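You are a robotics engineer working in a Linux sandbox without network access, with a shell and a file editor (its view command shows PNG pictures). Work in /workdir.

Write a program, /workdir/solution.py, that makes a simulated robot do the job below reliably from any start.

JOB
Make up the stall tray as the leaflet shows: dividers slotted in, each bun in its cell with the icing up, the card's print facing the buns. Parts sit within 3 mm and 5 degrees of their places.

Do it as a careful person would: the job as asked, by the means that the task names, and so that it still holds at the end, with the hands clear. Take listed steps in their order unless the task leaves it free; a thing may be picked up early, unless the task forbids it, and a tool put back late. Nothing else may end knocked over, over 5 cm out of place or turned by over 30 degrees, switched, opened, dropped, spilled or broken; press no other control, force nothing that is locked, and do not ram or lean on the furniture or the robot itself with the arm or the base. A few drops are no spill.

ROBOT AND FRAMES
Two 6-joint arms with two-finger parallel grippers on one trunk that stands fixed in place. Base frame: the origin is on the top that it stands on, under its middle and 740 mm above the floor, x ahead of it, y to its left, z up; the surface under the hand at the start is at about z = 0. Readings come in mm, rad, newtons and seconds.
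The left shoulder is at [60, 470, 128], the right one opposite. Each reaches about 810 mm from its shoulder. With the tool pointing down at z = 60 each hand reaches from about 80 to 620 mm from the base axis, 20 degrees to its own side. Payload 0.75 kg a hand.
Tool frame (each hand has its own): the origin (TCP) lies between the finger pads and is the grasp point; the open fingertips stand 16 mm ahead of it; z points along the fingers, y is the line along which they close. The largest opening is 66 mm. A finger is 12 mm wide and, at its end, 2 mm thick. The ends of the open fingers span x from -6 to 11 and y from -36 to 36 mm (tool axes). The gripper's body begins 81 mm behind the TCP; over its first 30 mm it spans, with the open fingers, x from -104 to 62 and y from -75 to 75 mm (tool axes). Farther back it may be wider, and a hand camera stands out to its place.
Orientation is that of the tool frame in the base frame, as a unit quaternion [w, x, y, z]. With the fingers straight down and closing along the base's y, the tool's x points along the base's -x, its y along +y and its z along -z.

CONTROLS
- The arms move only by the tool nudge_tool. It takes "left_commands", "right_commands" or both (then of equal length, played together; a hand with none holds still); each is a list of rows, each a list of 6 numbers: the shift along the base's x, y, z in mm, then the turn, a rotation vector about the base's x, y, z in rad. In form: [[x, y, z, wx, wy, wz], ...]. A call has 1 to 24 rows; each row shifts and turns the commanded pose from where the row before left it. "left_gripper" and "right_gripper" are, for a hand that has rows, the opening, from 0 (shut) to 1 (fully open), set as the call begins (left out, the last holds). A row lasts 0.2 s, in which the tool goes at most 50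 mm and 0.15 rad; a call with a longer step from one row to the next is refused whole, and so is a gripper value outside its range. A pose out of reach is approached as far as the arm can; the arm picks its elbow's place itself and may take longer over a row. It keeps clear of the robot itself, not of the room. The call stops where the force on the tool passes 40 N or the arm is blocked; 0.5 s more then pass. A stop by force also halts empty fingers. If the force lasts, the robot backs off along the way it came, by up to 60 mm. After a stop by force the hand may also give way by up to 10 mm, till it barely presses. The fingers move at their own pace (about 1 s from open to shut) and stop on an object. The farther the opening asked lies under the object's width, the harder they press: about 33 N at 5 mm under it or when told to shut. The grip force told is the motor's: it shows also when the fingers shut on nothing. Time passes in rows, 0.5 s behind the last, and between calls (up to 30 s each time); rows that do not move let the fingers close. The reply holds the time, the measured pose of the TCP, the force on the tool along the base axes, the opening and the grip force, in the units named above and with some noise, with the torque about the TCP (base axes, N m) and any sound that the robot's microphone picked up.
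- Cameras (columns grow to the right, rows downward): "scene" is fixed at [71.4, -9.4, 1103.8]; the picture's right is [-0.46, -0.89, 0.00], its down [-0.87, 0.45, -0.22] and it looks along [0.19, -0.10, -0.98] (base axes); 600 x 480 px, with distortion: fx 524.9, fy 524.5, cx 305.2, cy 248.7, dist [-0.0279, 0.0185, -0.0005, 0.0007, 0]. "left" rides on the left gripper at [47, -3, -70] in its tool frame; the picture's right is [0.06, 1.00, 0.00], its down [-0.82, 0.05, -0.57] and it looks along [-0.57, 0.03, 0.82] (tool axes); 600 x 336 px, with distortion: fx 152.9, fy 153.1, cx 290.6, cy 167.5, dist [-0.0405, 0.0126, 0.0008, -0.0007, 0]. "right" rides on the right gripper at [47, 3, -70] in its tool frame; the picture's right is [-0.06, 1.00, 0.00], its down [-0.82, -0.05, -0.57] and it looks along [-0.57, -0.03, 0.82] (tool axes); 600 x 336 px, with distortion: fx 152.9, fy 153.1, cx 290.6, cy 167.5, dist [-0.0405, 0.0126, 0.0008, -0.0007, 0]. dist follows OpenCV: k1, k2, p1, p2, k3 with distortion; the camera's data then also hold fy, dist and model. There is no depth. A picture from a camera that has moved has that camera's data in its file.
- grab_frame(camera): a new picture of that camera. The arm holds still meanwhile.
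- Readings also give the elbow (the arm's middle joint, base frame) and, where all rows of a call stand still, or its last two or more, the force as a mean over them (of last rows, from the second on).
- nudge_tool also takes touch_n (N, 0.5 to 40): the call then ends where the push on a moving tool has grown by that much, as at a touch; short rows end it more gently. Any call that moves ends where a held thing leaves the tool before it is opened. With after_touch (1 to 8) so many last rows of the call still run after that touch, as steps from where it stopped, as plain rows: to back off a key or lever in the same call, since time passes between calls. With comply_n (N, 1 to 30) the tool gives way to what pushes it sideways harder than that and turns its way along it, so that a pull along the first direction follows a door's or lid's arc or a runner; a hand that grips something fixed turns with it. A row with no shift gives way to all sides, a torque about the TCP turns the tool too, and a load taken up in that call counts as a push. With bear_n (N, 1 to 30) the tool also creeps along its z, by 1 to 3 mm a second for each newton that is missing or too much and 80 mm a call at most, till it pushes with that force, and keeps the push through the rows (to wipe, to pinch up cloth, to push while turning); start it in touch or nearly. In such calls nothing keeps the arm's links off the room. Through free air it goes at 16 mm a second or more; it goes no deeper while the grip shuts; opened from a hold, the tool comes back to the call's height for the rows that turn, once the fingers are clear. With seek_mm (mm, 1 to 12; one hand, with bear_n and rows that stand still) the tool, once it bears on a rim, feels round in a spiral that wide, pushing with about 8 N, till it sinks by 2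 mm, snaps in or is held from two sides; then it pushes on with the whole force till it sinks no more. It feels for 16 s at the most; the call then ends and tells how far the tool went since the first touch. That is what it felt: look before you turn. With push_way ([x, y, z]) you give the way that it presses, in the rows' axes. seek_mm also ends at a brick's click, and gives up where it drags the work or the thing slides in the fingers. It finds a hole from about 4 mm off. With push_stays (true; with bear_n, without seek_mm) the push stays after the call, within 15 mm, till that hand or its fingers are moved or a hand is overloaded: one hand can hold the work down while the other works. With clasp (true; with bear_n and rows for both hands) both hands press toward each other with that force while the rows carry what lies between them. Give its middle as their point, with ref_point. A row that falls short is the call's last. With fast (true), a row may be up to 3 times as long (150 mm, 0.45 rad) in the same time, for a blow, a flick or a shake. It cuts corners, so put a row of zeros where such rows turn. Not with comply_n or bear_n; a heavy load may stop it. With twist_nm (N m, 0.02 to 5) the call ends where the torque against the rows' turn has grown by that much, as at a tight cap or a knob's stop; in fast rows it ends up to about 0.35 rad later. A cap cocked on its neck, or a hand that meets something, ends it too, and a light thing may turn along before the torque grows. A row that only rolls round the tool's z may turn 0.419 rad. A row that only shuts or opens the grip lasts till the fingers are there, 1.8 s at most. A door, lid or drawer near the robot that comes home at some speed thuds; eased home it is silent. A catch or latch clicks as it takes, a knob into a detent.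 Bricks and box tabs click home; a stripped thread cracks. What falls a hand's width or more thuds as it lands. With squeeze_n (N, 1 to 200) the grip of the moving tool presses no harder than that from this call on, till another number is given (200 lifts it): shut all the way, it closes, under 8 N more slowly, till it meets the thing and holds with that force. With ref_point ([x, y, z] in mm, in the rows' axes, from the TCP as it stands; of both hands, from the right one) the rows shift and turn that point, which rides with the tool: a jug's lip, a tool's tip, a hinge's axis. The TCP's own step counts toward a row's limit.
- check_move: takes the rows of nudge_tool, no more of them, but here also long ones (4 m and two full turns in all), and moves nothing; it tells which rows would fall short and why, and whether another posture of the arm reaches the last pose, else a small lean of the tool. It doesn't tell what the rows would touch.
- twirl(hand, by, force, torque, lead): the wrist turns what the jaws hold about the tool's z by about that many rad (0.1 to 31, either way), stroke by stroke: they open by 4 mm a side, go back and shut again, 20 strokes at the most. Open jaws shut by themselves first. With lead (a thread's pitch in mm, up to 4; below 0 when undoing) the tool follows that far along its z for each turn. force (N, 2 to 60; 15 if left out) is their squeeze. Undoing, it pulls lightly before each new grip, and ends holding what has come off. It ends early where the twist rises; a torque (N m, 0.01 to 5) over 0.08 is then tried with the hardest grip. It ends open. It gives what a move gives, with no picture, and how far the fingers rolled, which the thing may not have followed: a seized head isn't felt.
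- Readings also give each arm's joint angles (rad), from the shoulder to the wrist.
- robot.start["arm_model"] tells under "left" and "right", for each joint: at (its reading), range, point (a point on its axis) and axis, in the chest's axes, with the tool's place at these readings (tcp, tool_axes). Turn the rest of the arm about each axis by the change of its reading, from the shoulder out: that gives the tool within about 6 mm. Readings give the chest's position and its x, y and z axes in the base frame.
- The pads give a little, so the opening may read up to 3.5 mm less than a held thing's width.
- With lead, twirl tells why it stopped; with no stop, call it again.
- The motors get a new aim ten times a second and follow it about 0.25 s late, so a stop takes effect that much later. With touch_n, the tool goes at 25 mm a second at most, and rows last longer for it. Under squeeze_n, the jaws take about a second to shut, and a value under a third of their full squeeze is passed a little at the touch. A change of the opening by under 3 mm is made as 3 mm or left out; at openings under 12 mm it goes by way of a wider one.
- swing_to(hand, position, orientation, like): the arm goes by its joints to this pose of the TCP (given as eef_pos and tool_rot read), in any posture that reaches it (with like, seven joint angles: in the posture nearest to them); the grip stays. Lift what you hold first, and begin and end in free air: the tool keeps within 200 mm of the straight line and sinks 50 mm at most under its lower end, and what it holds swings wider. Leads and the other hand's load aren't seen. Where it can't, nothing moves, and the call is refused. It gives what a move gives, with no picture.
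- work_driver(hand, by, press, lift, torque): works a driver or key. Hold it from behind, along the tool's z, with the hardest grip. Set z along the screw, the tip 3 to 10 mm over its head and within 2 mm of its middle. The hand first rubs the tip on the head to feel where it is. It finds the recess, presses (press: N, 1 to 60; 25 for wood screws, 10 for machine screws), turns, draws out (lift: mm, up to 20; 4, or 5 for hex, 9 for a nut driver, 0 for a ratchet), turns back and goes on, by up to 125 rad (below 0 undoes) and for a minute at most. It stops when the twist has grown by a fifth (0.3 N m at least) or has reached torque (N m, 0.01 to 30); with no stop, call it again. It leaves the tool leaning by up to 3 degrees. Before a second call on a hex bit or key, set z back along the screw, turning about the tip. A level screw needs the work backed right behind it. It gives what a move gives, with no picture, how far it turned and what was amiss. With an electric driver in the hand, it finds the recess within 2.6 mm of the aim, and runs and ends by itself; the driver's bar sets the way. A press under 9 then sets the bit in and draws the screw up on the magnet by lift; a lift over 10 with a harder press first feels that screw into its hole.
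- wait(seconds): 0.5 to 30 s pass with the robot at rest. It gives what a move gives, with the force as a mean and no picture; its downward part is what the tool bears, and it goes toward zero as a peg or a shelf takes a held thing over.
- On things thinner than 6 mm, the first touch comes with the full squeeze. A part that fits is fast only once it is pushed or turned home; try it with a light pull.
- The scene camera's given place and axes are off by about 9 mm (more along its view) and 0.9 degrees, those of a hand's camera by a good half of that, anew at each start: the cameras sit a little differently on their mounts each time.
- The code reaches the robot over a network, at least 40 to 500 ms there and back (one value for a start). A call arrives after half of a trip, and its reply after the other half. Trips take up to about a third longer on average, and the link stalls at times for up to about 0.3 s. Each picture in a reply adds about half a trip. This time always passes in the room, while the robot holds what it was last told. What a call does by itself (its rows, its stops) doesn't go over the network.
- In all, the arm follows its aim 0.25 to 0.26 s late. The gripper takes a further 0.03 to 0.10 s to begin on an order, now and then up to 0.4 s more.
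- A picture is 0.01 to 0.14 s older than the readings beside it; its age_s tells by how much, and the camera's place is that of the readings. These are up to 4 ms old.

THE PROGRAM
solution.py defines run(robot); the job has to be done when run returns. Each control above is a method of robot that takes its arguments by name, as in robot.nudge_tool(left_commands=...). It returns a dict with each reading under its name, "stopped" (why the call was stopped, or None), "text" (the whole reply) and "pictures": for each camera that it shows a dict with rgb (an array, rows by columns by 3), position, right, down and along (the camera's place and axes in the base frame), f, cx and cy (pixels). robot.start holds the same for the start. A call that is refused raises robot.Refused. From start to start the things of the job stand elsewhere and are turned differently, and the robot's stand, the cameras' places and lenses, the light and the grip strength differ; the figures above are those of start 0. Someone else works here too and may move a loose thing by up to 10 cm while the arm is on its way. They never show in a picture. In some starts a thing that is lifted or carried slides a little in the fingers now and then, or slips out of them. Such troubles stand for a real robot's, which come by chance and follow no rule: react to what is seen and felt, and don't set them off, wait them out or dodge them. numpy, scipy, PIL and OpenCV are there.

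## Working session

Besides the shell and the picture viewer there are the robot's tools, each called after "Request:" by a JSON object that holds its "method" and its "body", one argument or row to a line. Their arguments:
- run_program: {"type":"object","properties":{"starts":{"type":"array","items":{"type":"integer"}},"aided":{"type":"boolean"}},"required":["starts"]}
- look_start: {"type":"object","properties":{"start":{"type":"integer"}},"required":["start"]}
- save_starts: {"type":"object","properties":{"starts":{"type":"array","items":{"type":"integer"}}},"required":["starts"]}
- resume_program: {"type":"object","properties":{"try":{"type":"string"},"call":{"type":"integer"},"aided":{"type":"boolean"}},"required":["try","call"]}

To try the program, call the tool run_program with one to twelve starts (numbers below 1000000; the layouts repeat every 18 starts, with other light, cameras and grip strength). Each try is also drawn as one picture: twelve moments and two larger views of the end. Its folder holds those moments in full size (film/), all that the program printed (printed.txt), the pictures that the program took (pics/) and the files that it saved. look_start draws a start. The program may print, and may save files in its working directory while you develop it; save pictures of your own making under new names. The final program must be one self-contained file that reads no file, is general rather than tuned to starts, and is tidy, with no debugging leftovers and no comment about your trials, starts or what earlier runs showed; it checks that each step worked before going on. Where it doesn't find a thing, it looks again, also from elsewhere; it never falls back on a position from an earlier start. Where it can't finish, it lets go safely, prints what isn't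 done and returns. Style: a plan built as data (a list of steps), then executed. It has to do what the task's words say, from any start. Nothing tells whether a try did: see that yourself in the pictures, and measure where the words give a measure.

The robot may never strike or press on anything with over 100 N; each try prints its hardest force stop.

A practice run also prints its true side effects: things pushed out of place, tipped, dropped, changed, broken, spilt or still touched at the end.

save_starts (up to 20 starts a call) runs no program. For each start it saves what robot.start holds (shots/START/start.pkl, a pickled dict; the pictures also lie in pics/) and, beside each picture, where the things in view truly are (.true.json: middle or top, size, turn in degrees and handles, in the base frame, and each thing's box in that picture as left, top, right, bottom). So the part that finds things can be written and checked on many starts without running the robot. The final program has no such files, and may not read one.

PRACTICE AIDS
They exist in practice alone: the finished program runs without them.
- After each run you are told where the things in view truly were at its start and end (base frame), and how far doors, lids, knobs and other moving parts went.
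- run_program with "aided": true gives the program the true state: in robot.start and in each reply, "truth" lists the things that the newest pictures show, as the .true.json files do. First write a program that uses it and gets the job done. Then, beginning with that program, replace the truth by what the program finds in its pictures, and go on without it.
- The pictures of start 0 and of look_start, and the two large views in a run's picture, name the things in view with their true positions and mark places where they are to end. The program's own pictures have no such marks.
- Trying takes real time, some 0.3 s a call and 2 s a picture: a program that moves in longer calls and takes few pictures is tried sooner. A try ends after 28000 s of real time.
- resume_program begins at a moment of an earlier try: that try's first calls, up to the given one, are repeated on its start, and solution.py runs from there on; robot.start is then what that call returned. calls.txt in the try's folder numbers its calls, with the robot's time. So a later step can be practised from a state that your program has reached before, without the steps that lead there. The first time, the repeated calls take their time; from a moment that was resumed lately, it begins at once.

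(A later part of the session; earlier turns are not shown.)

```bash
cd /workdir; ls; wc -l src/*.py; cat src/a_geom.py src/b_shapes.py
```

```text
__pycache__
build.sh
dev_ins.py
dev_survey.py
devlog.py
exp.py
fing0.pkl
fing1.pkl
fing2.pkl
fing3.pkl
fit005.pkl
kin.py
lib.py
mont.py
pics
runs
shots
solution.py
src
start0
t1.py
t10.py
t11.py
t12.py
t13.py
t14.py
t15.py
t16.py
t17.py
t18.py
t2.py
t3.py
t4.py
t5.py
t6.py
t7.py
t8.py
t9.py
v
vis0.py
  104 src/a_geom.py
  203 src/b_shapes.py
  178 src/c_vision.py
  204 src/d_arm.py
  154 src/e_bench.py
  158 src/f_motion.py
  127 src/g_plates.py
 1128 total
import itertools

import cv2
import numpy as np
from scipy import ndimage, spatial
from scipy.sparse import csgraph

# ---------------------------------------------------------------- geometry (mm, rad)

EX, EY, EZ = np.eye(3)
DEG = np.pi / 180


def rot(w):
    return cv2.Rodrigues(np.asarray(w, float))[0]


def rotvec(R):
    s = np.array([R[2, 1] - R[1, 2], R[0, 2] - R[2, 0], R[1, 0] - R[0, 1]]) / 2
    c, n = (np.trace(R) - 1) / 2, np.linalg.norm(s)
    if c < -0.99:
        return cv2.Rodrigues(np.ascontiguousarray(R))[0].ravel()
    return s * (np.arctan2(n, c) / n if n > 1e-12 else 1.0)


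def pose(p=(0, 0, 0), R=np.eye(3)):
    T = np.eye(4)
    T[:3, :3], T[:3, 3] = R, p
    return T


def flat(x, y, z=0.0, yaw=0.0):
    return pose((x, y, z), rot(EZ * yaw))


def twist(v):
    return pose(v[:3], rot(v[3:]))


def untwist(T):
    return np.r_[T[:3, 3], rotvec(T[:3, :3])]


def inv(T):
    return pose(-T[:3, :3].T @ T[:3, 3], T[:3, :3].T)


def apply(T, P):
    return np.asarray(P, float) @ T[:3, :3].T + T[:3, 3]


def gap(A, B):
    """Shift and turn, in the outer frame's axes, that take pose B to pose A."""
    return np.r_[A[:3, 3] - B[:3, 3], rotvec(A[:3, :3] @ B[:3, :3].T)]


def moved(T, v):
    """Pose T shifted by v[:3] and turned about its own origin by v[3:], in the outer frame's axes."""
    return pose(T[:3, 3] + v[:3], rot(v[3:]) @ T[:3, :3] if len(v) > 3 else T[:3, :3])


def yaw_of(T):
    return np.arctan2(T[1, 0], T[0, 0])


def wrap(a):
    return (a + np.pi) % (2 * np.pi) - np.pi


def unit(v):
    return v / np.maximum(np.linalg.norm(v, axis=-1, keepdims=True), 1e-9)


def quat_to_rot(q):
    q = unit(np.asarray(q, float))
    return rot(unit(q[1:]) * 2 * np.arctan2(np.linalg.norm(q[1:]), q[0]))


def adjoint(T):
    """Carries a small shift and turn from the frame that T places to the outer frame."""
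    R = T[:3, :3]
    return np.block([[R, np.cross(T[:3, 3], R.T).T], [np.zeros((3, 3)), R]])


def spread(*sigmas):
    return np.diag(np.square(sigmas))


def box_distance(P, lo, hi):
    """Signed distance of points from axis-parallel boxes."""
    d = np.maximum(lo - P, P - hi)
    return np.linalg.norm(np.maximum(d, 0), axis=-1) + np.minimum(d.max(-1), 0)


def box_points(box, pitch):
    """Points on the faces of a box (x0, x1, y0, y1, z0, z1)."""
    box = np.reshape(box, (3, 2))
    ticks = [np.linspace(a, b, int(np.ceil((b - a) / pitch)) + 1) for a, b in box]
    P = np.stack(np.meshgrid(*ticks), -1).reshape(-1, 3)
    return P[((P == box[:, 0]) | (P == box[:, 1])).any(1)]


class Trouble(Exception):
    """A step did not work."""


# ---------------------------------------------------------------- shapes

TABLE_COLOUR, CRUST = np.array([120.0, 125.0, 118.0]), (130, 80, 15)


def cast_rays(bodies, origin, ways):
    """How far each ray runs till it meets one of the placed bodies, and the colour there."""
    nearest, colour = np.full(len(ways), np.inf), np.tile(TABLE_COLOUR, (len(ways), 1))
    for body, T in bodies:
        t, c = body.cast(apply(inv(T), origin), ways @ T[:3, :3])
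        nearer = t < nearest
        nearest[nearer], colour[nearer] = t[nearer], c[nearer]
    return nearest, colour


class Shape:
    """A body with edges: points on them, their directions, and the edge that each point is on."""

    SPACING, ASIDE, HIDES_ITSELF = 3, 1, True

    def set_edges(self, edges):
        length = np.linalg.norm(edges[:, 1] - edges[:, 0], axis=1)
        count = np.maximum(np.round(length), 2).astype(int)
        self.edges, self.edge_of = edges, np.repeat(np.arange(len(count)), count)
        share = np.concatenate([(np.arange(n) + 0.5) / n for n in count])
        a, b = edges[self.edge_of, 0], edges[self.edge_of, 1]
        self.points, self.ways = a + share[:, None] * (b - a), unit(b - a)
        self.to_end = np.minimum(share, 1 - share) * length[self.edge_of]

    def outline(self, view, T, others):
        """Visible edge points, the normals in the picture, the step in log colour across them, edge numbers."""
        P = apply(T, self.points)
        uv = view.project(P)
        run = (view.project(P + 0.1 * self.ways @ T[:3, :3].T) - uv) * 10
        scale = np.linalg.norm(run, axis=1)
        seen = view.shows(P) & (self.to_end * scale > 1.2)
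        seen &= np.diff(np.floor(np.cumsum(scale * seen) / self.SPACING), prepend=-1) > 0
        i, bodies, eye = np.flatnonzero(seen), [(self, T), *others], np.zeros(3)
        i = i[cast_rays(bodies if self.HIDES_ITSELF else others, eye, P[i])[0] > 1 - 0.05 / P[i, 2]]
        normal = unit(run[i]) @ [[0, 1], [-1, 0]]
        aside = np.c_[normal / view.focal, np.zeros(len(i))] * self.ASIDE
        before, behind = (cast_rays(bodies, eye, P[i] / P[i, 2:] + s * aside)[1] for s in (-1, 1))
        return self.points[i], normal, np.log(behind / before), self.edge_of[i]


class Solid(Shape):
    """Blocks less cuts, each (x0, x1, y0, y1, z0, z1); colours of the faces toward -x, +x, -y, +y, -z, +z."""

    def __init__(self, blocks, cuts, colours):
        self.colours = np.array(colours, float)
        blocks, cuts = np.reshape(blocks, (-1, 3, 2)), np.reshape(cuts, (-1, 3, 2))
        ticks = [np.unique(np.round(np.r_[blocks[:, k].ravel(), cuts[:, k].ravel()], 6)) for k in range(3)]
        mids = np.stack(np.meshgrid(*[(t[1:] + t[:-1]) / 2 for t in ticks], indexing="ij"), -1)[..., None, :]

        def inside(boxes):
            return ((mids > boxes[:, :, 0]) & (mids < boxes[:, :, 1])).all(-1).any(-1)

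        full = inside(blocks) & ~inside(cuts)
        self.boxes = self._merge(full.copy(), ticks)
        self.bounds = np.array([self.boxes[:, 0].min(0), self.boxes[:, 1].max(0)])
        self.set_edges(self._edges(full, ticks))

    @staticmethod
    def _merge(left, ticks):
        boxes = []
        while left.any():
            lo = np.argwhere(left)[0]
            hi = lo + 1
            for k, grow in enumerate(np.eye(3, dtype=int)):
                while hi[k] < left.shape[k] and left[tuple(map(slice, lo, hi + grow))].all():
                    hi[k] += 1
            left[tuple(map(slice, lo, hi))] = False
            boxes.append([[ticks[k][i[k]] for k in range(3)] for i in (lo, hi)])
        return np.array(boxes)

    @staticmethod
    def _edges(full, ticks):
        edges = []
        for k in range(3):
            a, b = (k + 1) % 3, (k + 2) % 3
            f = np.pad(full, 1).transpose(a, b, k).astype(int)
            code = f[:-1, :-1] + 2 * f[1:, :-1] + 4 * f[:-1, 1:] + 8 * f[1:, 1:]
            code[~np.isin(code, (1, 2, 4, 8, 7, 11, 13, 14))] = 0
            for i, j in np.argwhere(code.any(-1)):
                breaks = np.flatnonzero(np.diff(code[i, j]))
                for s, e in zip(breaks[:-1], breaks[1:]):
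                    if code[i, j, e]:
                        ends = np.zeros((2, 3))
                        ends[:, a], ends[:, b], ends[:, k] = ticks[a][i], ticks[b][j], (ticks[k][s], ticks[k][e])
                        edges.append(ends)
        return np.array(edges)

    def cast(self, origin, ways):
        ways = np.where(np.abs(ways) < 1e-9, 1e-9, ways)
        t = (self.boxes[None] - origin) / ways[:, None, None, :]
        near, far = np.minimum(t[:, :, 0], t[:, :, 1]), np.maximum(t[:, :, 0], t[:, :, 1]).min(-1)
        enter = near.max(-1)
        enter[(enter > far) | (enter < 0)] = np.inf
        rays, box = np.arange(len(ways)), enter.argmin(1)
        axis = near[rays, box].argmax(-1)
        return enter[rays, box], self.colours[2 * axis + (ways[rays, axis] < 0)]

    def distance(self, P):
        return box_distance(P[:, None], self.boxes[:, 0], self.boxes[:, 1]).min(1)


class Group(Shape):
    """Placed solids that move as one, with riders whose own edges are left out."""

    def __init__(self, parts, riders=()):
        self.parts = [*parts, *riders]
        self.set_edges(np.vstack([apply(T, solid.edges) for solid, T in parts]))

    def cast(self, origin, ways):
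        return cast_rays(self.parts, origin, ways)


class Dome(Shape):
    """A bun, with its origin at its middle and the icing toward z."""

    SPACING, ASIDE, HIDES_ITSELF = 2, 2, False
    RADIUS, HALF_HEIGHT, WAIST, POWERS, ICED = 27.0, 19.0, -1.0, (4.0, 2.8), 5.0

    def __init__(self, icing):
        self.colours = np.array([CRUST, icing], float)
        self.bounds = np.outer([-1, 1], [self.RADIUS, self.RADIUS, self.HALF_HEIGHT])
        self.skin = self._skin(72, 41)
        self.faces = np.unique(spatial.ConvexHull(self._skin(20, 11)).equations.round(4), axis=0)

    def _skin(self, around, up):
        turn, rise = np.meshgrid(np.arange(around) * 2 * np.pi / around, np.linspace(-1.4, 1.4, up))
        power = np.where(rise < 0, *self.POWERS)
        scale = (np.cos(rise) ** power + np.abs(np.sin(rise)) ** power) ** (-1 / power)
        r, z = self.RADIUS * np.cos(rise) * scale, np.sin(rise) * scale
        z = self.WAIST + z * (self.HALF_HEIGHT - np.sign(z) * self.WAIST)
        return np.stack([r * np.cos(turn), r * np.sin(turn), z], -1).reshape(-1, 3)

    def outline(self, view, T, others):
        P = apply(T, self.skin)
        rim = cv2.convexHull((P[:, :2] / np.maximum(P[:, 2:], 1)).astype(np.float32), returnPoints=False).ravel()
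        self.points = self.skin[rim]
        run = (np.roll(self.points, -1, axis=0) - np.roll(self.points, 1, axis=0)) / 2
        self.ways, self.to_end, self.edge_of = run, np.full(len(rim), 99), np.arange(len(rim)) * 6 // len(rim)
        return super().outline(view, T, others)

    def cast(self, origin, ways):
        rate, height = ways @ self.faces[:, :3].T, self.faces[:, :3] @ origin + self.faces[:, 3]
        t = -height / np.where(np.abs(rate) < 1e-9, 1e-9, rate)
        enter, leave = np.where(rate < 0, t, -1e9).max(1), np.where(rate < 0, 1e9, t).min(1)
        iced = origin[2] + enter * ways[:, 2] > self.ICED
        return np.where((enter > 0) & (enter < leave), enter, np.inf), self.colours[iced.astype(int)]

    def distance(self, P):
        return (P @ self.faces[:, :3].T + self.faces[:, 3]).max(1)


class Fingers(Shape):
    """The gripper's fingers at an opening, in the tool frame, as its own camera sees them."""

    LINES = np.array([[[7.4, -0.2, 16.0], [0.5, -0.2, 16.0]], [[-4.1, 0.3, 10.8], [-27.4, 6.9, -50.9]],
                      [[16.4, 20.7, -28.5], [8.9, 3.2, 10.1]], [[6.4, 4.7, -29.0], [9.1, 6.2, -42.8]],
                      [[12.3, 6.5, -46.0], [17.9, 7.1, -52.2]], [[15.9, 7.5, -55.0], [4.3, 7.5, -55.0]]])
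    HULLS = ([[8, 0, 16], [-2, 0, 16], [8, 2, 16], [-2, 2, 16], [17, 5.5, -39], [19, 26, -40], [-30, 7.5, -57]],
             [[x, y, z] for x, z in ((17, -38), (26, -47), (27.5, -53), (23, -59), (-25, -62)) for y in (7.5, 29)],
             [[x, y, z] for x, z in ((19, -58), (20, -80), (-22, -58), (-24, -80)) for y in (8, 30)])

    def __init__(self, opening):
        half = EY * opening / 2
        self.hulls = [(np.array(hull) + half) * [1, s, 1] for hull in self.HULLS for s in (1, -1)]
        self.set_edges(np.vstack([self.LINES + half, ((self.LINES + half) * [1, -1, 1])[:, ::-1]]))

    def outline(self, view, T, others):
        P = apply(T, self.points)
        i = np.flatnonzero(view.shows(P))
        run = view.project(P[i] + 0.1 * self.ways[i] @ T[:3, :3].T) - view.project(P[i])
        return self.points[i], unit(run) @ [[0, 1], [-1, 0]], np.ones((len(i), 3)), self.edge_of[i]


# ---------------------------------------------------------------- the kit
# Tray frame: origin on the table under the middle of the cells, y toward the wall with the card's slot.
# A plate (divider or card) has its origin at the middle of its lower edge, x along it and z up.

DARK_WOOD = [(65, 40, 24)] * 5 + [(125, 85, 62)]
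LIGHT_WOOD = [(105, 75, 35)] * 5 + [(200, 165, 105)]
PRINT, PAPER = (150, 125, 40), (200, 195, 180)
PITCH, FLOOR, RIM = 72.0, 6.0, 28.0

TRAY = Solid([(-153.5, 153.5, -81.3, 97.5, 0, RIM)],
             [(-141.6, 141.6, -69.6, 69.6, FLOOR, RIM), (-146.6, 146.6, -3.2, 3.2, FLOOR, RIM),
              (-41.4, 41.4, 81.35, 85.6, 10, RIM)]
             + [(k * PITCH - 3.2, k * PITCH + 3.2, -74.6, 74.6, FLOOR, RIM) for k in (-1, 0, 1)], DARK_WOOD)
STAND = Solid([(-150, 150, -78, 78, 0, 6), (-120, -110, -78, 78, 0, 14), (-30, -20, -78, 78, 0, 14),
               (105, 115, 42, 78, 0, 14), (60, 70, -38, -2, 0, 24), (110, 120, -38, -2, 0, 24)], [], DARK_WOOD)
LONG = Solid([(-146, 146, -2.5, 2.5, 0, 22)],
             [(k * PITCH - 3.1, k * PITCH + 3.1, -3, 3, 11, 22) for k in (-1, 0, 1)], LIGHT_WOOD)
SHORT = Solid([(-74, 74, -2.5, 2.5, 0, 22)], [(-3.1, 3.1, -3, 3, 0, 11)], LIGHT_WOOD)
CARD = Solid([(-40, 40, -1.5, 1.5, 0, 70)], [], [PAPER, PAPER, PRINT, (150, 148, 135), PAPER, (235, 232, 220)])
BUNS = {"strawberry": Dome((215, 115, 135)), "vanilla": Dome((210, 208, 190)), "pandan": Dome((120, 180, 70)),
        "chocolate": Dome((55, 36, 30))}
LEAFLET = Solid([(0, 1, -210, 210, 0, 297)], [], [(215, 212, 195)] * 6)
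LEAFLET_LEAN = pose(8 * EZ, rot(EY * 30 * DEG))
```

```bash
cd /workdir; cat src/c_vision.py
```

```text
# ---------------------------------------------------------------- fitting shapes to pictures

WIDE = ((14, 6), (8, 3), (4, 1.5), (2.5, 0.7), (2, 0.45))
NEAR = ((6, 2.5), (3, 1.2), (2, 0.6), (2, 0.45))


class View:
    """A picture with its lens, the camera's pose as told, and a mask of what the robot does not hide."""

    def __init__(self, camera, picture):
        self.camera, self.image = camera, picture["rgb"].astype(np.float32)
        self.focal = np.array([picture["f"], picture.get("fy", picture["f"])])
        self.centre = np.array([picture["cx"], picture["cy"]])
        self.dist = np.array(picture.get("dist", np.zeros(5)), float)
        U, _, V = np.linalg.svd(np.array([picture["right"], picture["down"], picture["along"]]).T)
        self.told = pose(picture["position"], U @ V)
        self.free = np.ones(self.image.shape[:2], np.uint8)

    def project(self, P):
        z = np.maximum(P[..., 2], 1e-3)
        x, y = np.clip(P[..., 0] / z, -2.6, 2.6), np.clip(P[..., 1] / z, -2.6, 2.6)
        k1, k2, p1, p2, k3 = self.dist
        r2 = x * x + y * y
        g = 1 + r2 * (k1 + r2 * (k2 + r2 * k3))
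        return np.stack([x * g + 2 * p1 * x * y + p2 * (r2 + 2 * x * x),
                         y * g + 2 * p2 * x * y + p1 * (r2 + 2 * y * y)], -1) * self.focal + self.centre

    def shows(self, P):
        """Whether points, in the camera's frame, lie in the free part of the picture."""
        uv = np.round(self.project(P)).astype(int)
        seen = (P[..., 2] > 15) & (np.hypot(P[..., 0], P[..., 1]) < 1.9 * P[..., 2])
        seen &= ((uv > 2) & (uv < np.array(self.free.shape[::-1]) - 3)).all(-1)
        seen[seen] = self.free[uv[seen][:, 1], uv[seen][:, 0]] > 0
        return seen

    def hide(self, P, margin):
        """Masks out the convex hull of points in the camera's frame."""
        P = P[P[:, 2] > 3]
        if len(P) > 2:
            hull = cv2.convexHull(np.round(self.project(P)).astype(np.int32))
            cv2.fillConvexPoly(self.free, hull, 0)
            cv2.polylines(self.free, [hull], True, 0, 2 * margin + 1)

    def colours(self, uv):
        uv = uv.astype(np.float32)
        return cv2.remap(self.image, uv[..., 0], uv[..., 1], cv2.INTER_LINEAR, borderMode=cv2.BORDER_REPLICATE)

    def steps(self, uv, normal, wanted, reach):
        """Offsets along the normals, and how strongly the colour steps there in the wanted way (0 to 1)."""
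        s = np.arange(-reach - 1.5, reach + 1.6, 0.5)
        line, along = uv[:, None] + s[:, None] * normal[:, None], (normal @ [[0, -1], [1, 0]])[:, None]
        profile = sum(self.colours(line + k * along) for k in (-1, 0, 1)) / 3
        rise, level = profile[:, 4:] - profile[:, :-4], (profile[:, 4:] + profile[:, :-4]) / 2 + 12
        known = np.abs(wanted).max(1) > 0.05
        way = unit(np.where(known[:, None], wanted, 1.0))[:, None]
        raw, relative = (rise * way).sum(-1), (rise / level * way).sum(-1)
        raw[~known], relative[~known] = np.abs(raw[~known]), 0.7 * np.abs(relative[~known])
        a, b, c = raw[:, :-2], raw[:, 1:-1], raw[:, 2:]
        peak = (b > a) & (b >= c) & (b > 0)
        offset = s[3:-3] + 0.25 * (c - a) / np.maximum(2 * b - a - c, 1e-6) * peak
        return offset, np.clip((relative[:, 1:-1] - 0.08) / 0.4, 0, 1) * peak


class Fit:
    """The pose T of a shape in a camera's frame, drawn from a guess onto the edges in the picture.

    doubt is the covariance of the guess and info what the picture tells, both in the shape's own frame;
    score (0 to 1) is how much of the outline was found."""

    def __init__(self, view, shape, guess, doubt, others=(), stages=WIDE, start=None):
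        self.T = guess if start is None else start
        prior = np.linalg.inv(doubt)
        for reach, sigma in stages:
            self.points, normal, wanted, edge = shape.outline(view, self.T, others)
            self.count, self.score, self.info = len(edge), 0.0, np.zeros((6, 6))
            if self.count < 8:
                self.found = np.zeros(self.count)
                return
            origin = view.project(apply(self.T, self.points))
            offset, strength = view.steps(origin, normal, wanted, reach)
            crowd = 1 + np.bincount(edge)[edge] / 15
            for _ in range(6):
                P = apply(self.T, self.points)
                uv = view.project(P)
                G = np.stack([((view.project(P + 0.01 * e) - uv) * normal).sum(1) for e in self.T[:3, :3].T], 1) * 100
                J = np.c_[G, np.cross(self.points, G)]
                miss = offset - ((uv - origin) * normal).sum(1)[:, None]
                likely = strength * np.exp(-0.5 * (miss / sigma) ** 2)
                total = likely.sum(1)
                self.found = total / (total + 0.15)
                weighted = J.T * (self.found / sigma ** 2 / crowd)
                self.info = weighted @ J
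                pull = weighted @ ((likely * miss).sum(1) / (total + 1e-9)) - prior @ untwist(inv(guess) @ self.T)
                self.T = self.T @ twist(np.linalg.solve(self.info + prior, pull))
            plain = np.clip(np.abs(wanted).max(1) / 0.4, 0.15, 1)
            self.score = float(self.found @ plain / plain.sum())


def best_fit(view, shape, guess, doubt, others=(), good=0.72):
    """A fit from the guess and, if that is poor, from starts all over its doubt."""
    loose = 4 * doubt + spread(3, 3, 3, 0.02, 0.02, 0.02)
    best = Fit(view, shape, guess, loose, others, NEAR)
    starts = np.random.default_rng(0).normal(size=(24, 6)) @ np.linalg.cholesky(doubt).T * 1.3
    for start in [np.zeros(6), *starts]:
        if best.score > good:
            break
        fit = Fit(view, shape, guess, loose, others, WIDE, guess @ twist(start))
        if fit.score > best.score and fit.count > 0.5 * best.count:
            best = fit
    return best


def ramp(value, low, high):
    return np.clip((value - low) / (high - low), 0, 1)


class TopView:
    """A picture laid out on a level plane; shade is the log of its colours over the bare table's there."""

    STEP, CORNER = 3.0, np.array([-60.0, -820.0])

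    def __init__(self, view, eye, z):
        self.xy = np.stack(np.meshgrid(*(np.arange(a, b, self.STEP) for a, b in zip(self.CORNER, (820, 900))),
                                       indexing="ij"), -1)
        x, y = self.xy.transpose(2, 0, 1)
        P = apply(inv(eye), np.stack([x, y, np.full_like(x, z)], -1))
        self.seen, colour = view.shows(P), np.log(view.colours(view.project(P)) + 4)
        bench = self.seen & (x > 0) & (x < 480) & (np.abs(y) < 620) & (np.ptp(colour, axis=-1) < 0.3)
        bench &= colour.min(-1) > 3.6
        x, y = np.clip(x, 0, 520) / 300 - 1, np.clip(y, -620, 620) / 500
        terms = np.stack([x ** 0, x, y, x * x, x * y, y * y], -1)
        A, b = np.vstack([terms[bench], np.eye(6)[:1]])[::-7], np.vstack([colour[bench], np.log(TABLE_COLOUR)])[::-7]
        left = b - np.median(b, axis=0)
        for scale in (0.3, 0.15, 0.1, 0.06):
            weighted = A.T / (1 + (left ** 2).sum(1) / (3 * scale ** 2)) ** 2
            table = np.linalg.solve(weighted @ A + np.diag([0, 3, 3, 6, 6, 6]), weighted @ b)
            left = b - A @ table
        self.shade = colour - terms @ table

    def peaks(self, marks, kernel, size, yaws, least, apart, most):
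        """The poses at which a kernel, a function of x and y that reaches as far as size, meets the marks best."""
        n = int(size / self.STEP) + 1
        offsets = np.stack(np.meshgrid(*[np.arange(-n, n + 1) * self.STEP] * 2, indexing="ij"), -1)
        evidence, maps = np.where(self.seen, marks - 0.4, 0).astype(np.float32), []
        for yaw in yaws:
            weights = kernel(*(offsets @ rot(EZ * yaw)[:2, :2]).transpose(2, 0, 1)).astype(np.float32)
            best = np.maximum(0.6 * weights, -0.4 * weights).sum()
            maps.append(cv2.filter2D(evidence, -1, weights / best, borderType=cv2.BORDER_CONSTANT))
        merit, turn, poses = np.max(maps, 0), np.argmax(maps, 0), []
        while len(poses) < most and merit.max() > least:
            i, j = np.unravel_index(merit.argmax(), merit.shape)
            poses.append(flat(*self.xy[i, j], 0, yaws[turn[i, j]]))
            cv2.circle(merit, (int(j), int(i)), int(apart / self.STEP), -1.0, -1)
        return poses

    def wood(self):
        r, g, b = self.shade.transpose(2, 0, 1)
        return ramp(r - g, 0.08, 0.23) * ramp(r - b, 0.12, 0.32) * (r < 0.7)

    def fixtures(self):
        """Poses of wooden rectangles of about the size of the tray and the stand."""
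        def kernel(x, y):
            out = np.maximum(np.abs(x) - 152, np.abs(y) - 85)
            return np.select([out < -15, out < 0, out < 15], [0.5, 2.0, -2.0], 0)
        return self.peaks(self.wood(), kernel, 195, np.arange(0, 180, 3) * DEG, 0.15, 100, 3)

    def leaflets(self):
        """Poses of the feet of the white boards, with x pointing behind them."""
        def kernel(x, y):
            behind = np.select([np.abs(y) < 210, np.abs(y) < 240], [1.0, -1.0], 0) * ((x > 0) & (x < 45))
            return behind - 2.0 * ((x > -20) & (x <= 0) & (np.abs(y) < 210))
        white = cv2.morphologyEx(ramp(self.shade[..., :2].min(-1), 0.08, 0.25), cv2.MORPH_CLOSE, np.ones((9, 9)))
        return self.peaks(white, kernel, 250, np.arange(-40, 41, 2) * DEG, 0.3, 380, 2)

    def bare(self):
        return (np.ptp(self.shade, axis=-1) < 0.14) & (self.shade.max(-1) < 0.22) & (self.shade.min(-1) > -0.6)
```

```bash
cd /workdir; cat src/d_arm.py
```

```text
# ---------------------------------------------------------------- the arms
# Joints: waist, shoulder, elbow, forearm roll, wrist, tool roll.

UPPER_ARM, FOREARM, HAND = (59.4, 0.0, 300.0), 300.0, 200.0
LOWEST = np.array([-2.9, -1.7, 0.55, -1.5, 0.2, -2.97])
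HIGHEST = np.array([2.9, 1.15, 2.95, 1.5, 2.12, 2.97])
FULL_OPENING = 66.0
MOUNTS = {"left": twist([47.2051, -2.9418, -70.0181, -0.49, -0.461, 1.4597]),
          "right": twist([47.208, 2.6684, -70.0647, -0.4685, -0.4974, 1.5745])}
HOUSING = np.vstack([box_points(box, 22) for box in ((-40, 62, -75, 75, -125, -81), (-106, -40, -28, 28, -160, -81),
                                                     (-38, 38, -42, 42, -230, -125))])


def finger_points(opening):
    """Points along the corners of both fingers, in the tool frame."""
    z = np.array([16, 11, 5, -3, -12, -24, -40, -58, -80])
    back, front = np.interp(z, (-58, 16), (-30, -3)), np.interp(z, (-50, -28, 16), (27, 17, 9))
    inner, outer = np.interp(z, (-55, 16), (7, 0)), np.interp(z, (-50, -28, 10, 16), (29, 21, 3.5, 2))
    P = np.vstack([np.c_[x, y + opening / 2, z] for x in (back, front) for y in (inner, outer)])
    return np.vstack([P, P * [1, -1, 1]])


def tool_pose(p, heading, lean=0.0):
    """The tool at p, pointing down and by lean toward the heading, its camera looking that way."""
    return pose(p, rot(EZ * heading) @ rot(EY * (np.pi - lean)))


class Arm:
    """One arm, in terms of its readings. Its soft joints are led by their sag and friction."""

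    def __init__(self, robot, side):
        self.robot, self.side, self.mount = robot, side, MOUNTS[side]
        self.shoulder = np.add(robot.start["arm_model"][side]["point"][1], robot.start["chest position"])
        self.trim, self.aim = np.zeros((2, 6)), None
        self.read(robot.start)

    def links(self, q):
        """Poses of the elbow, the wrist and the tool."""
        elbow = pose(self.shoulder, rot(EZ * q[0]) @ rot(EY * q[1])) @ pose(UPPER_ARM, rot(EY * q[2]) @ rot(EZ * q[3]))
        wrist = elbow @ pose(EZ * FOREARM, rot(EY * q[4]) @ rot(EZ * q[5]))
        return elbow, wrist, wrist @ pose(EZ * HAND)

    def forward(self, q):
        return self.links(q)[2]

    def inverse(self, T):
        x, y, z = T[:3, 3] - HAND * T[:3, 2] - self.shoulder
        upper, crook = np.linalg.norm(UPPER_ARM), np.arctan2(UPPER_ARM[0], UPPER_ARM[2])
        bend = np.arccos(np.clip((x * x + y * y + z * z - upper ** 2 - FOREARM ** 2) / (2 * upper * FOREARM), -1, 1))
        tip = np.arctan2(np.hypot(x, y), z) - np.arctan2(FOREARM * np.sin(bend), upper + FOREARM * np.cos(bend))
        waist = np.arctan2(y, x)
        M = (rot(EZ * waist) @ rot(EY * (tip + bend))).T @ T[:3, :3]
        return np.array([waist, tip - crook, bend + crook, np.arctan2(M[1, 2], M[0, 2]),
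                         np.arccos(np.clip(M[2, 2], -1, 1)), np.arctan2(M[2, 1], -M[2, 0])])

    def read(self, reply):
        self.q = self.inverse(pose(reply[self.side + "_eef_pos"], quat_to_rot(reply[self.side + "_tool_rot"])))
        self.opening, self.angles = reply[self.side + "_opening"], list(reply[self.side + "_joint angles"])

    def lead(self, q, way):
        """The joint aim that has the arm at q while its joints run the given ways (-1 to 1)."""
        sag = np.array([0, -16 * np.sin(q[1] + 0.2) - 10 * np.sin(q[1] + q[2]), -8, 0, 0, 0])
        friction = np.array([2, 11 + 0.38 * abs(sag[1]), 9, 4, 5, 2.5])
        return q + (sag + way * friction) / 1000 + self.trim[0] + way * self.trim[1]

    def take_charge(self):
        """Sets the aim to where the arm stands, for when it is not known where the aim lies."""
        self.aim = self.forward(self.lead(self.q, 0))
        w = rotvec(self.aim[:3, :3])
        half = np.linalg.norm(w) / 2
        self.read(self.robot.swing_to(hand=self.side, position=self.aim[:3, 3].tolist(), like=self.angles,
                                      orientation=[np.cos(half), *(unit(w) * np.sin(half))]))

    def send(self, aims, **options):
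        """Runs the commanded pose through the aims."""
        rows = []
        for aim in aims:
            step = gap(aim, self.aim)
            parts = int(max(np.linalg.norm(step[:3]) / 48, np.linalg.norm(step[3:]) / 0.145)) + 1
            rows, self.aim = rows + [(step / parts).tolist()] * parts, aim
        for chunk in np.array_split(rows, (len(rows) + 23) // 24):
            reply = self.robot.nudge_tool(**{self.side + "_commands": chunk.tolist()}, **options)
            self.read(reply)
            reason = reply["stopped"] or next((key for key in reply if "out of reach" in key), None)
            if reason:
                self.take_charge()
                raise Trouble(f"the {self.side} arm was stopped: {reason}")

    def follow(self, path, rest=True, **options):
        """Leads the joints along a path, a row for each point; at rest the lead is taken off so that they stay."""
        aims, way = [], np.zeros(6)
        for q, step in zip(path, np.diff(np.vstack([self.q, path]), axis=0)):
            way = np.clip(way + step / 0.0006, -1, 1)
            aims.append(self.forward(self.lead(q, way)))
        self.send(aims + ([aims[-1]] * 2 + [self.forward(self.lead(path[-1], 0))] if rest else []), **options)
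        return way

    def reach(self, path, **options):
        """Follows a path through free air and learns from where the joints end."""
        way = self.follow(path, **options)
        short = np.clip(path[-1] - self.q, -0.008, 0.008) * (np.abs(way) == 1)
        self.trim = np.clip(self.trim + 0.3 * np.array([short, short * way]), -0.008, 0.008)

    def set_opening(self, opening, **options):
        self.send([self.aim], **{self.side + "_gripper": float(np.clip(opening / FULL_OPENING, 0, 1))}, **options)


class Belief:
    """A Kalman filter over the errors of both arms and the scene camera and the places of tray and stand.

    An arm has six joint offsets, two joints' give under its weight, and the shift and turn of its hand."""

    SLOTS = {"left": np.r_[0:14], "right": np.r_[14:28], "scene": np.r_[28:34], "tray": np.r_[34:37],
             "stand": np.r_[37:40]}
    SCATTER = {"hand": spread(0.5, 0.5, 0.5, *[0.15 * DEG] * 3), "scene": spread(1.5, 1.5, 6, 0.02, 0.02, 0.3 * DEG)}

    def __init__(self, arms):
        arm = [*np.array([1.2, 1.5, 1.5, 2.5, 2, 2, 0.4, 0.4]) * DEG, 1, 1, 1, *[0.4 * DEG] * 3]
        self.arms, self.x = arms, np.zeros(40)
        self.P = spread(*arm, *arm, 6, 6, 9, *[0.6 * DEG] * 3, *[1.0] * 6)

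    @staticmethod
    def _offsets(e, q):
        return e[:6] + [0, e[6] * np.sin(q[1] + 0.2), e[7] * np.sin(q[1] + q[2]), 0, 0, 0]

    def tool(self, arm, q=None, x=None):
        """Where the tool truly is at the readings q."""
        q, e = arm.q if q is None else q, (self.x if x is None else x)[self.SLOTS[arm.side]]
        return arm.forward(q + self._offsets(e, q)) @ twist(e[8:])

    def joints(self, arm, T):
        """The readings at which the tool truly is at T."""
        e = self.x[self.SLOTS[arm.side]]
        q = arm.inverse(T @ inv(twist(e[8:])))
        return q - self._offsets(e, q - e[:6])

    def eye(self, view, x=None):
        if view.camera == "scene":
            return view.told @ twist((self.x if x is None else x)[self.SLOTS["scene"]])
        arm = self.arms[view.camera]
        return self.tool(arm, arm.inverse(view.told @ inv(MOUNTS[arm.side])), x) @ arm.mount

    def place(self, name, x=None):
        px, py, yaw = (self.x if x is None else x)[self.SLOTS[name]]
        return flat(px, py, 0, yaw)

    def put(self, name, T):
        i = self.SLOTS[name]
        self.x[i], self.P[i], self.P[:, i] = (T[0, 3], T[1, 3], yaw_of(T)), 0, 0
        self.loosen(name, 25, 4 * DEG)

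    def loosen(self, name, shift, turn):
        i = self.SLOTS[name]
        self.P[np.ix_(i, i)] += spread(shift, shift, turn)

    def _linear(self, view, name, x, around):
        """How the thing's pose in the camera differs from around, and how that changes with the state."""
        def miss(x):
            return untwist(inv(self.eye(view, x) @ around) @ self.place(name, x))
        base, J = miss(x), np.zeros((6, len(x)))
        for i in np.r_[self.SLOTS[view.camera], self.SLOTS[name]]:
            J[:, i] = (miss(x + 1e-5 * np.eye(len(x))[i]) - base) / 1e-5
        return base, J

    def scatter(self, view):
        return self.SCATTER["scene" if view.camera == "scene" else "hand"]

    def expect(self, view, name):
        """The pose in which the camera should see the thing, and its covariance."""
        guess = inv(self.eye(view)) @ self.place(name)
        J = self._linear(view, name, self.x, guess)[1]
        return guess, J @ self.P @ J.T + self.scatter(view)

    def learn(self, view, name, fit):
        """Takes in a fit. Gives the thing's pose as this picture has it, which holds best close to this posture."""
        noise = np.linalg.inv(fit.info + 1e-6 * np.eye(6)) + self.scatter(view)
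        guess, doubt = self.expect(view, name)
        miss = untwist(inv(guess) @ fit.T)
        if miss @ np.linalg.solve(doubt + noise, miss) > 25:
            self.loosen(name, 25, 4 * DEG)
        x = self.x
        for _ in range(4):
            miss, J = self._linear(view, name, x, fit.T)
            gain = np.linalg.solve(J @ self.P @ J.T + noise, J @ self.P).T
            x = self.x + gain @ (J @ (x - self.x) - miss)
        keep = np.eye(len(x)) - gain @ J
        self.x, self.P = x, keep @ self.P @ keep.T + gain @ noise @ gain.T
        guess = inv(self.eye(view)) @ self.place(name)
        pull = fit.info @ untwist(inv(guess) @ fit.T)
        return self.place(name) @ twist(np.linalg.solve(fit.info + np.linalg.inv(self.scatter(view)), pull))


def paced(arm, corners, speed):
    """Joint rows along straight joint moves between the corners, eased in and out; speed in mm a row."""
    fine = np.vstack([corners[:1], *(np.linspace(a, b, 7)[1:] for a, b in zip(corners[:-1], corners[1:]))])
    poses = [arm.forward(q) for q in fine]
    steps = np.array([gap(b, a) for a, b in zip(poses[:-1], poses[1:])])
    rows = np.r_[0, np.cumsum(np.maximum(np.linalg.norm(steps[:, :3], axis=1),
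                                         300 * np.linalg.norm(steps[:, 3:], axis=1)) / speed + 1e-6)]
    pace = np.r_[0.4, 0.8, np.ones(max(int(np.ceil(rows[-1] - 2.3)), 0)), 0.7, 0.3, 0.1]
    when = np.cumsum(pace) / pace.sum() * rows[-1]
    return np.array([np.interp(when, rows, joint) for joint in fine.T]).T
```

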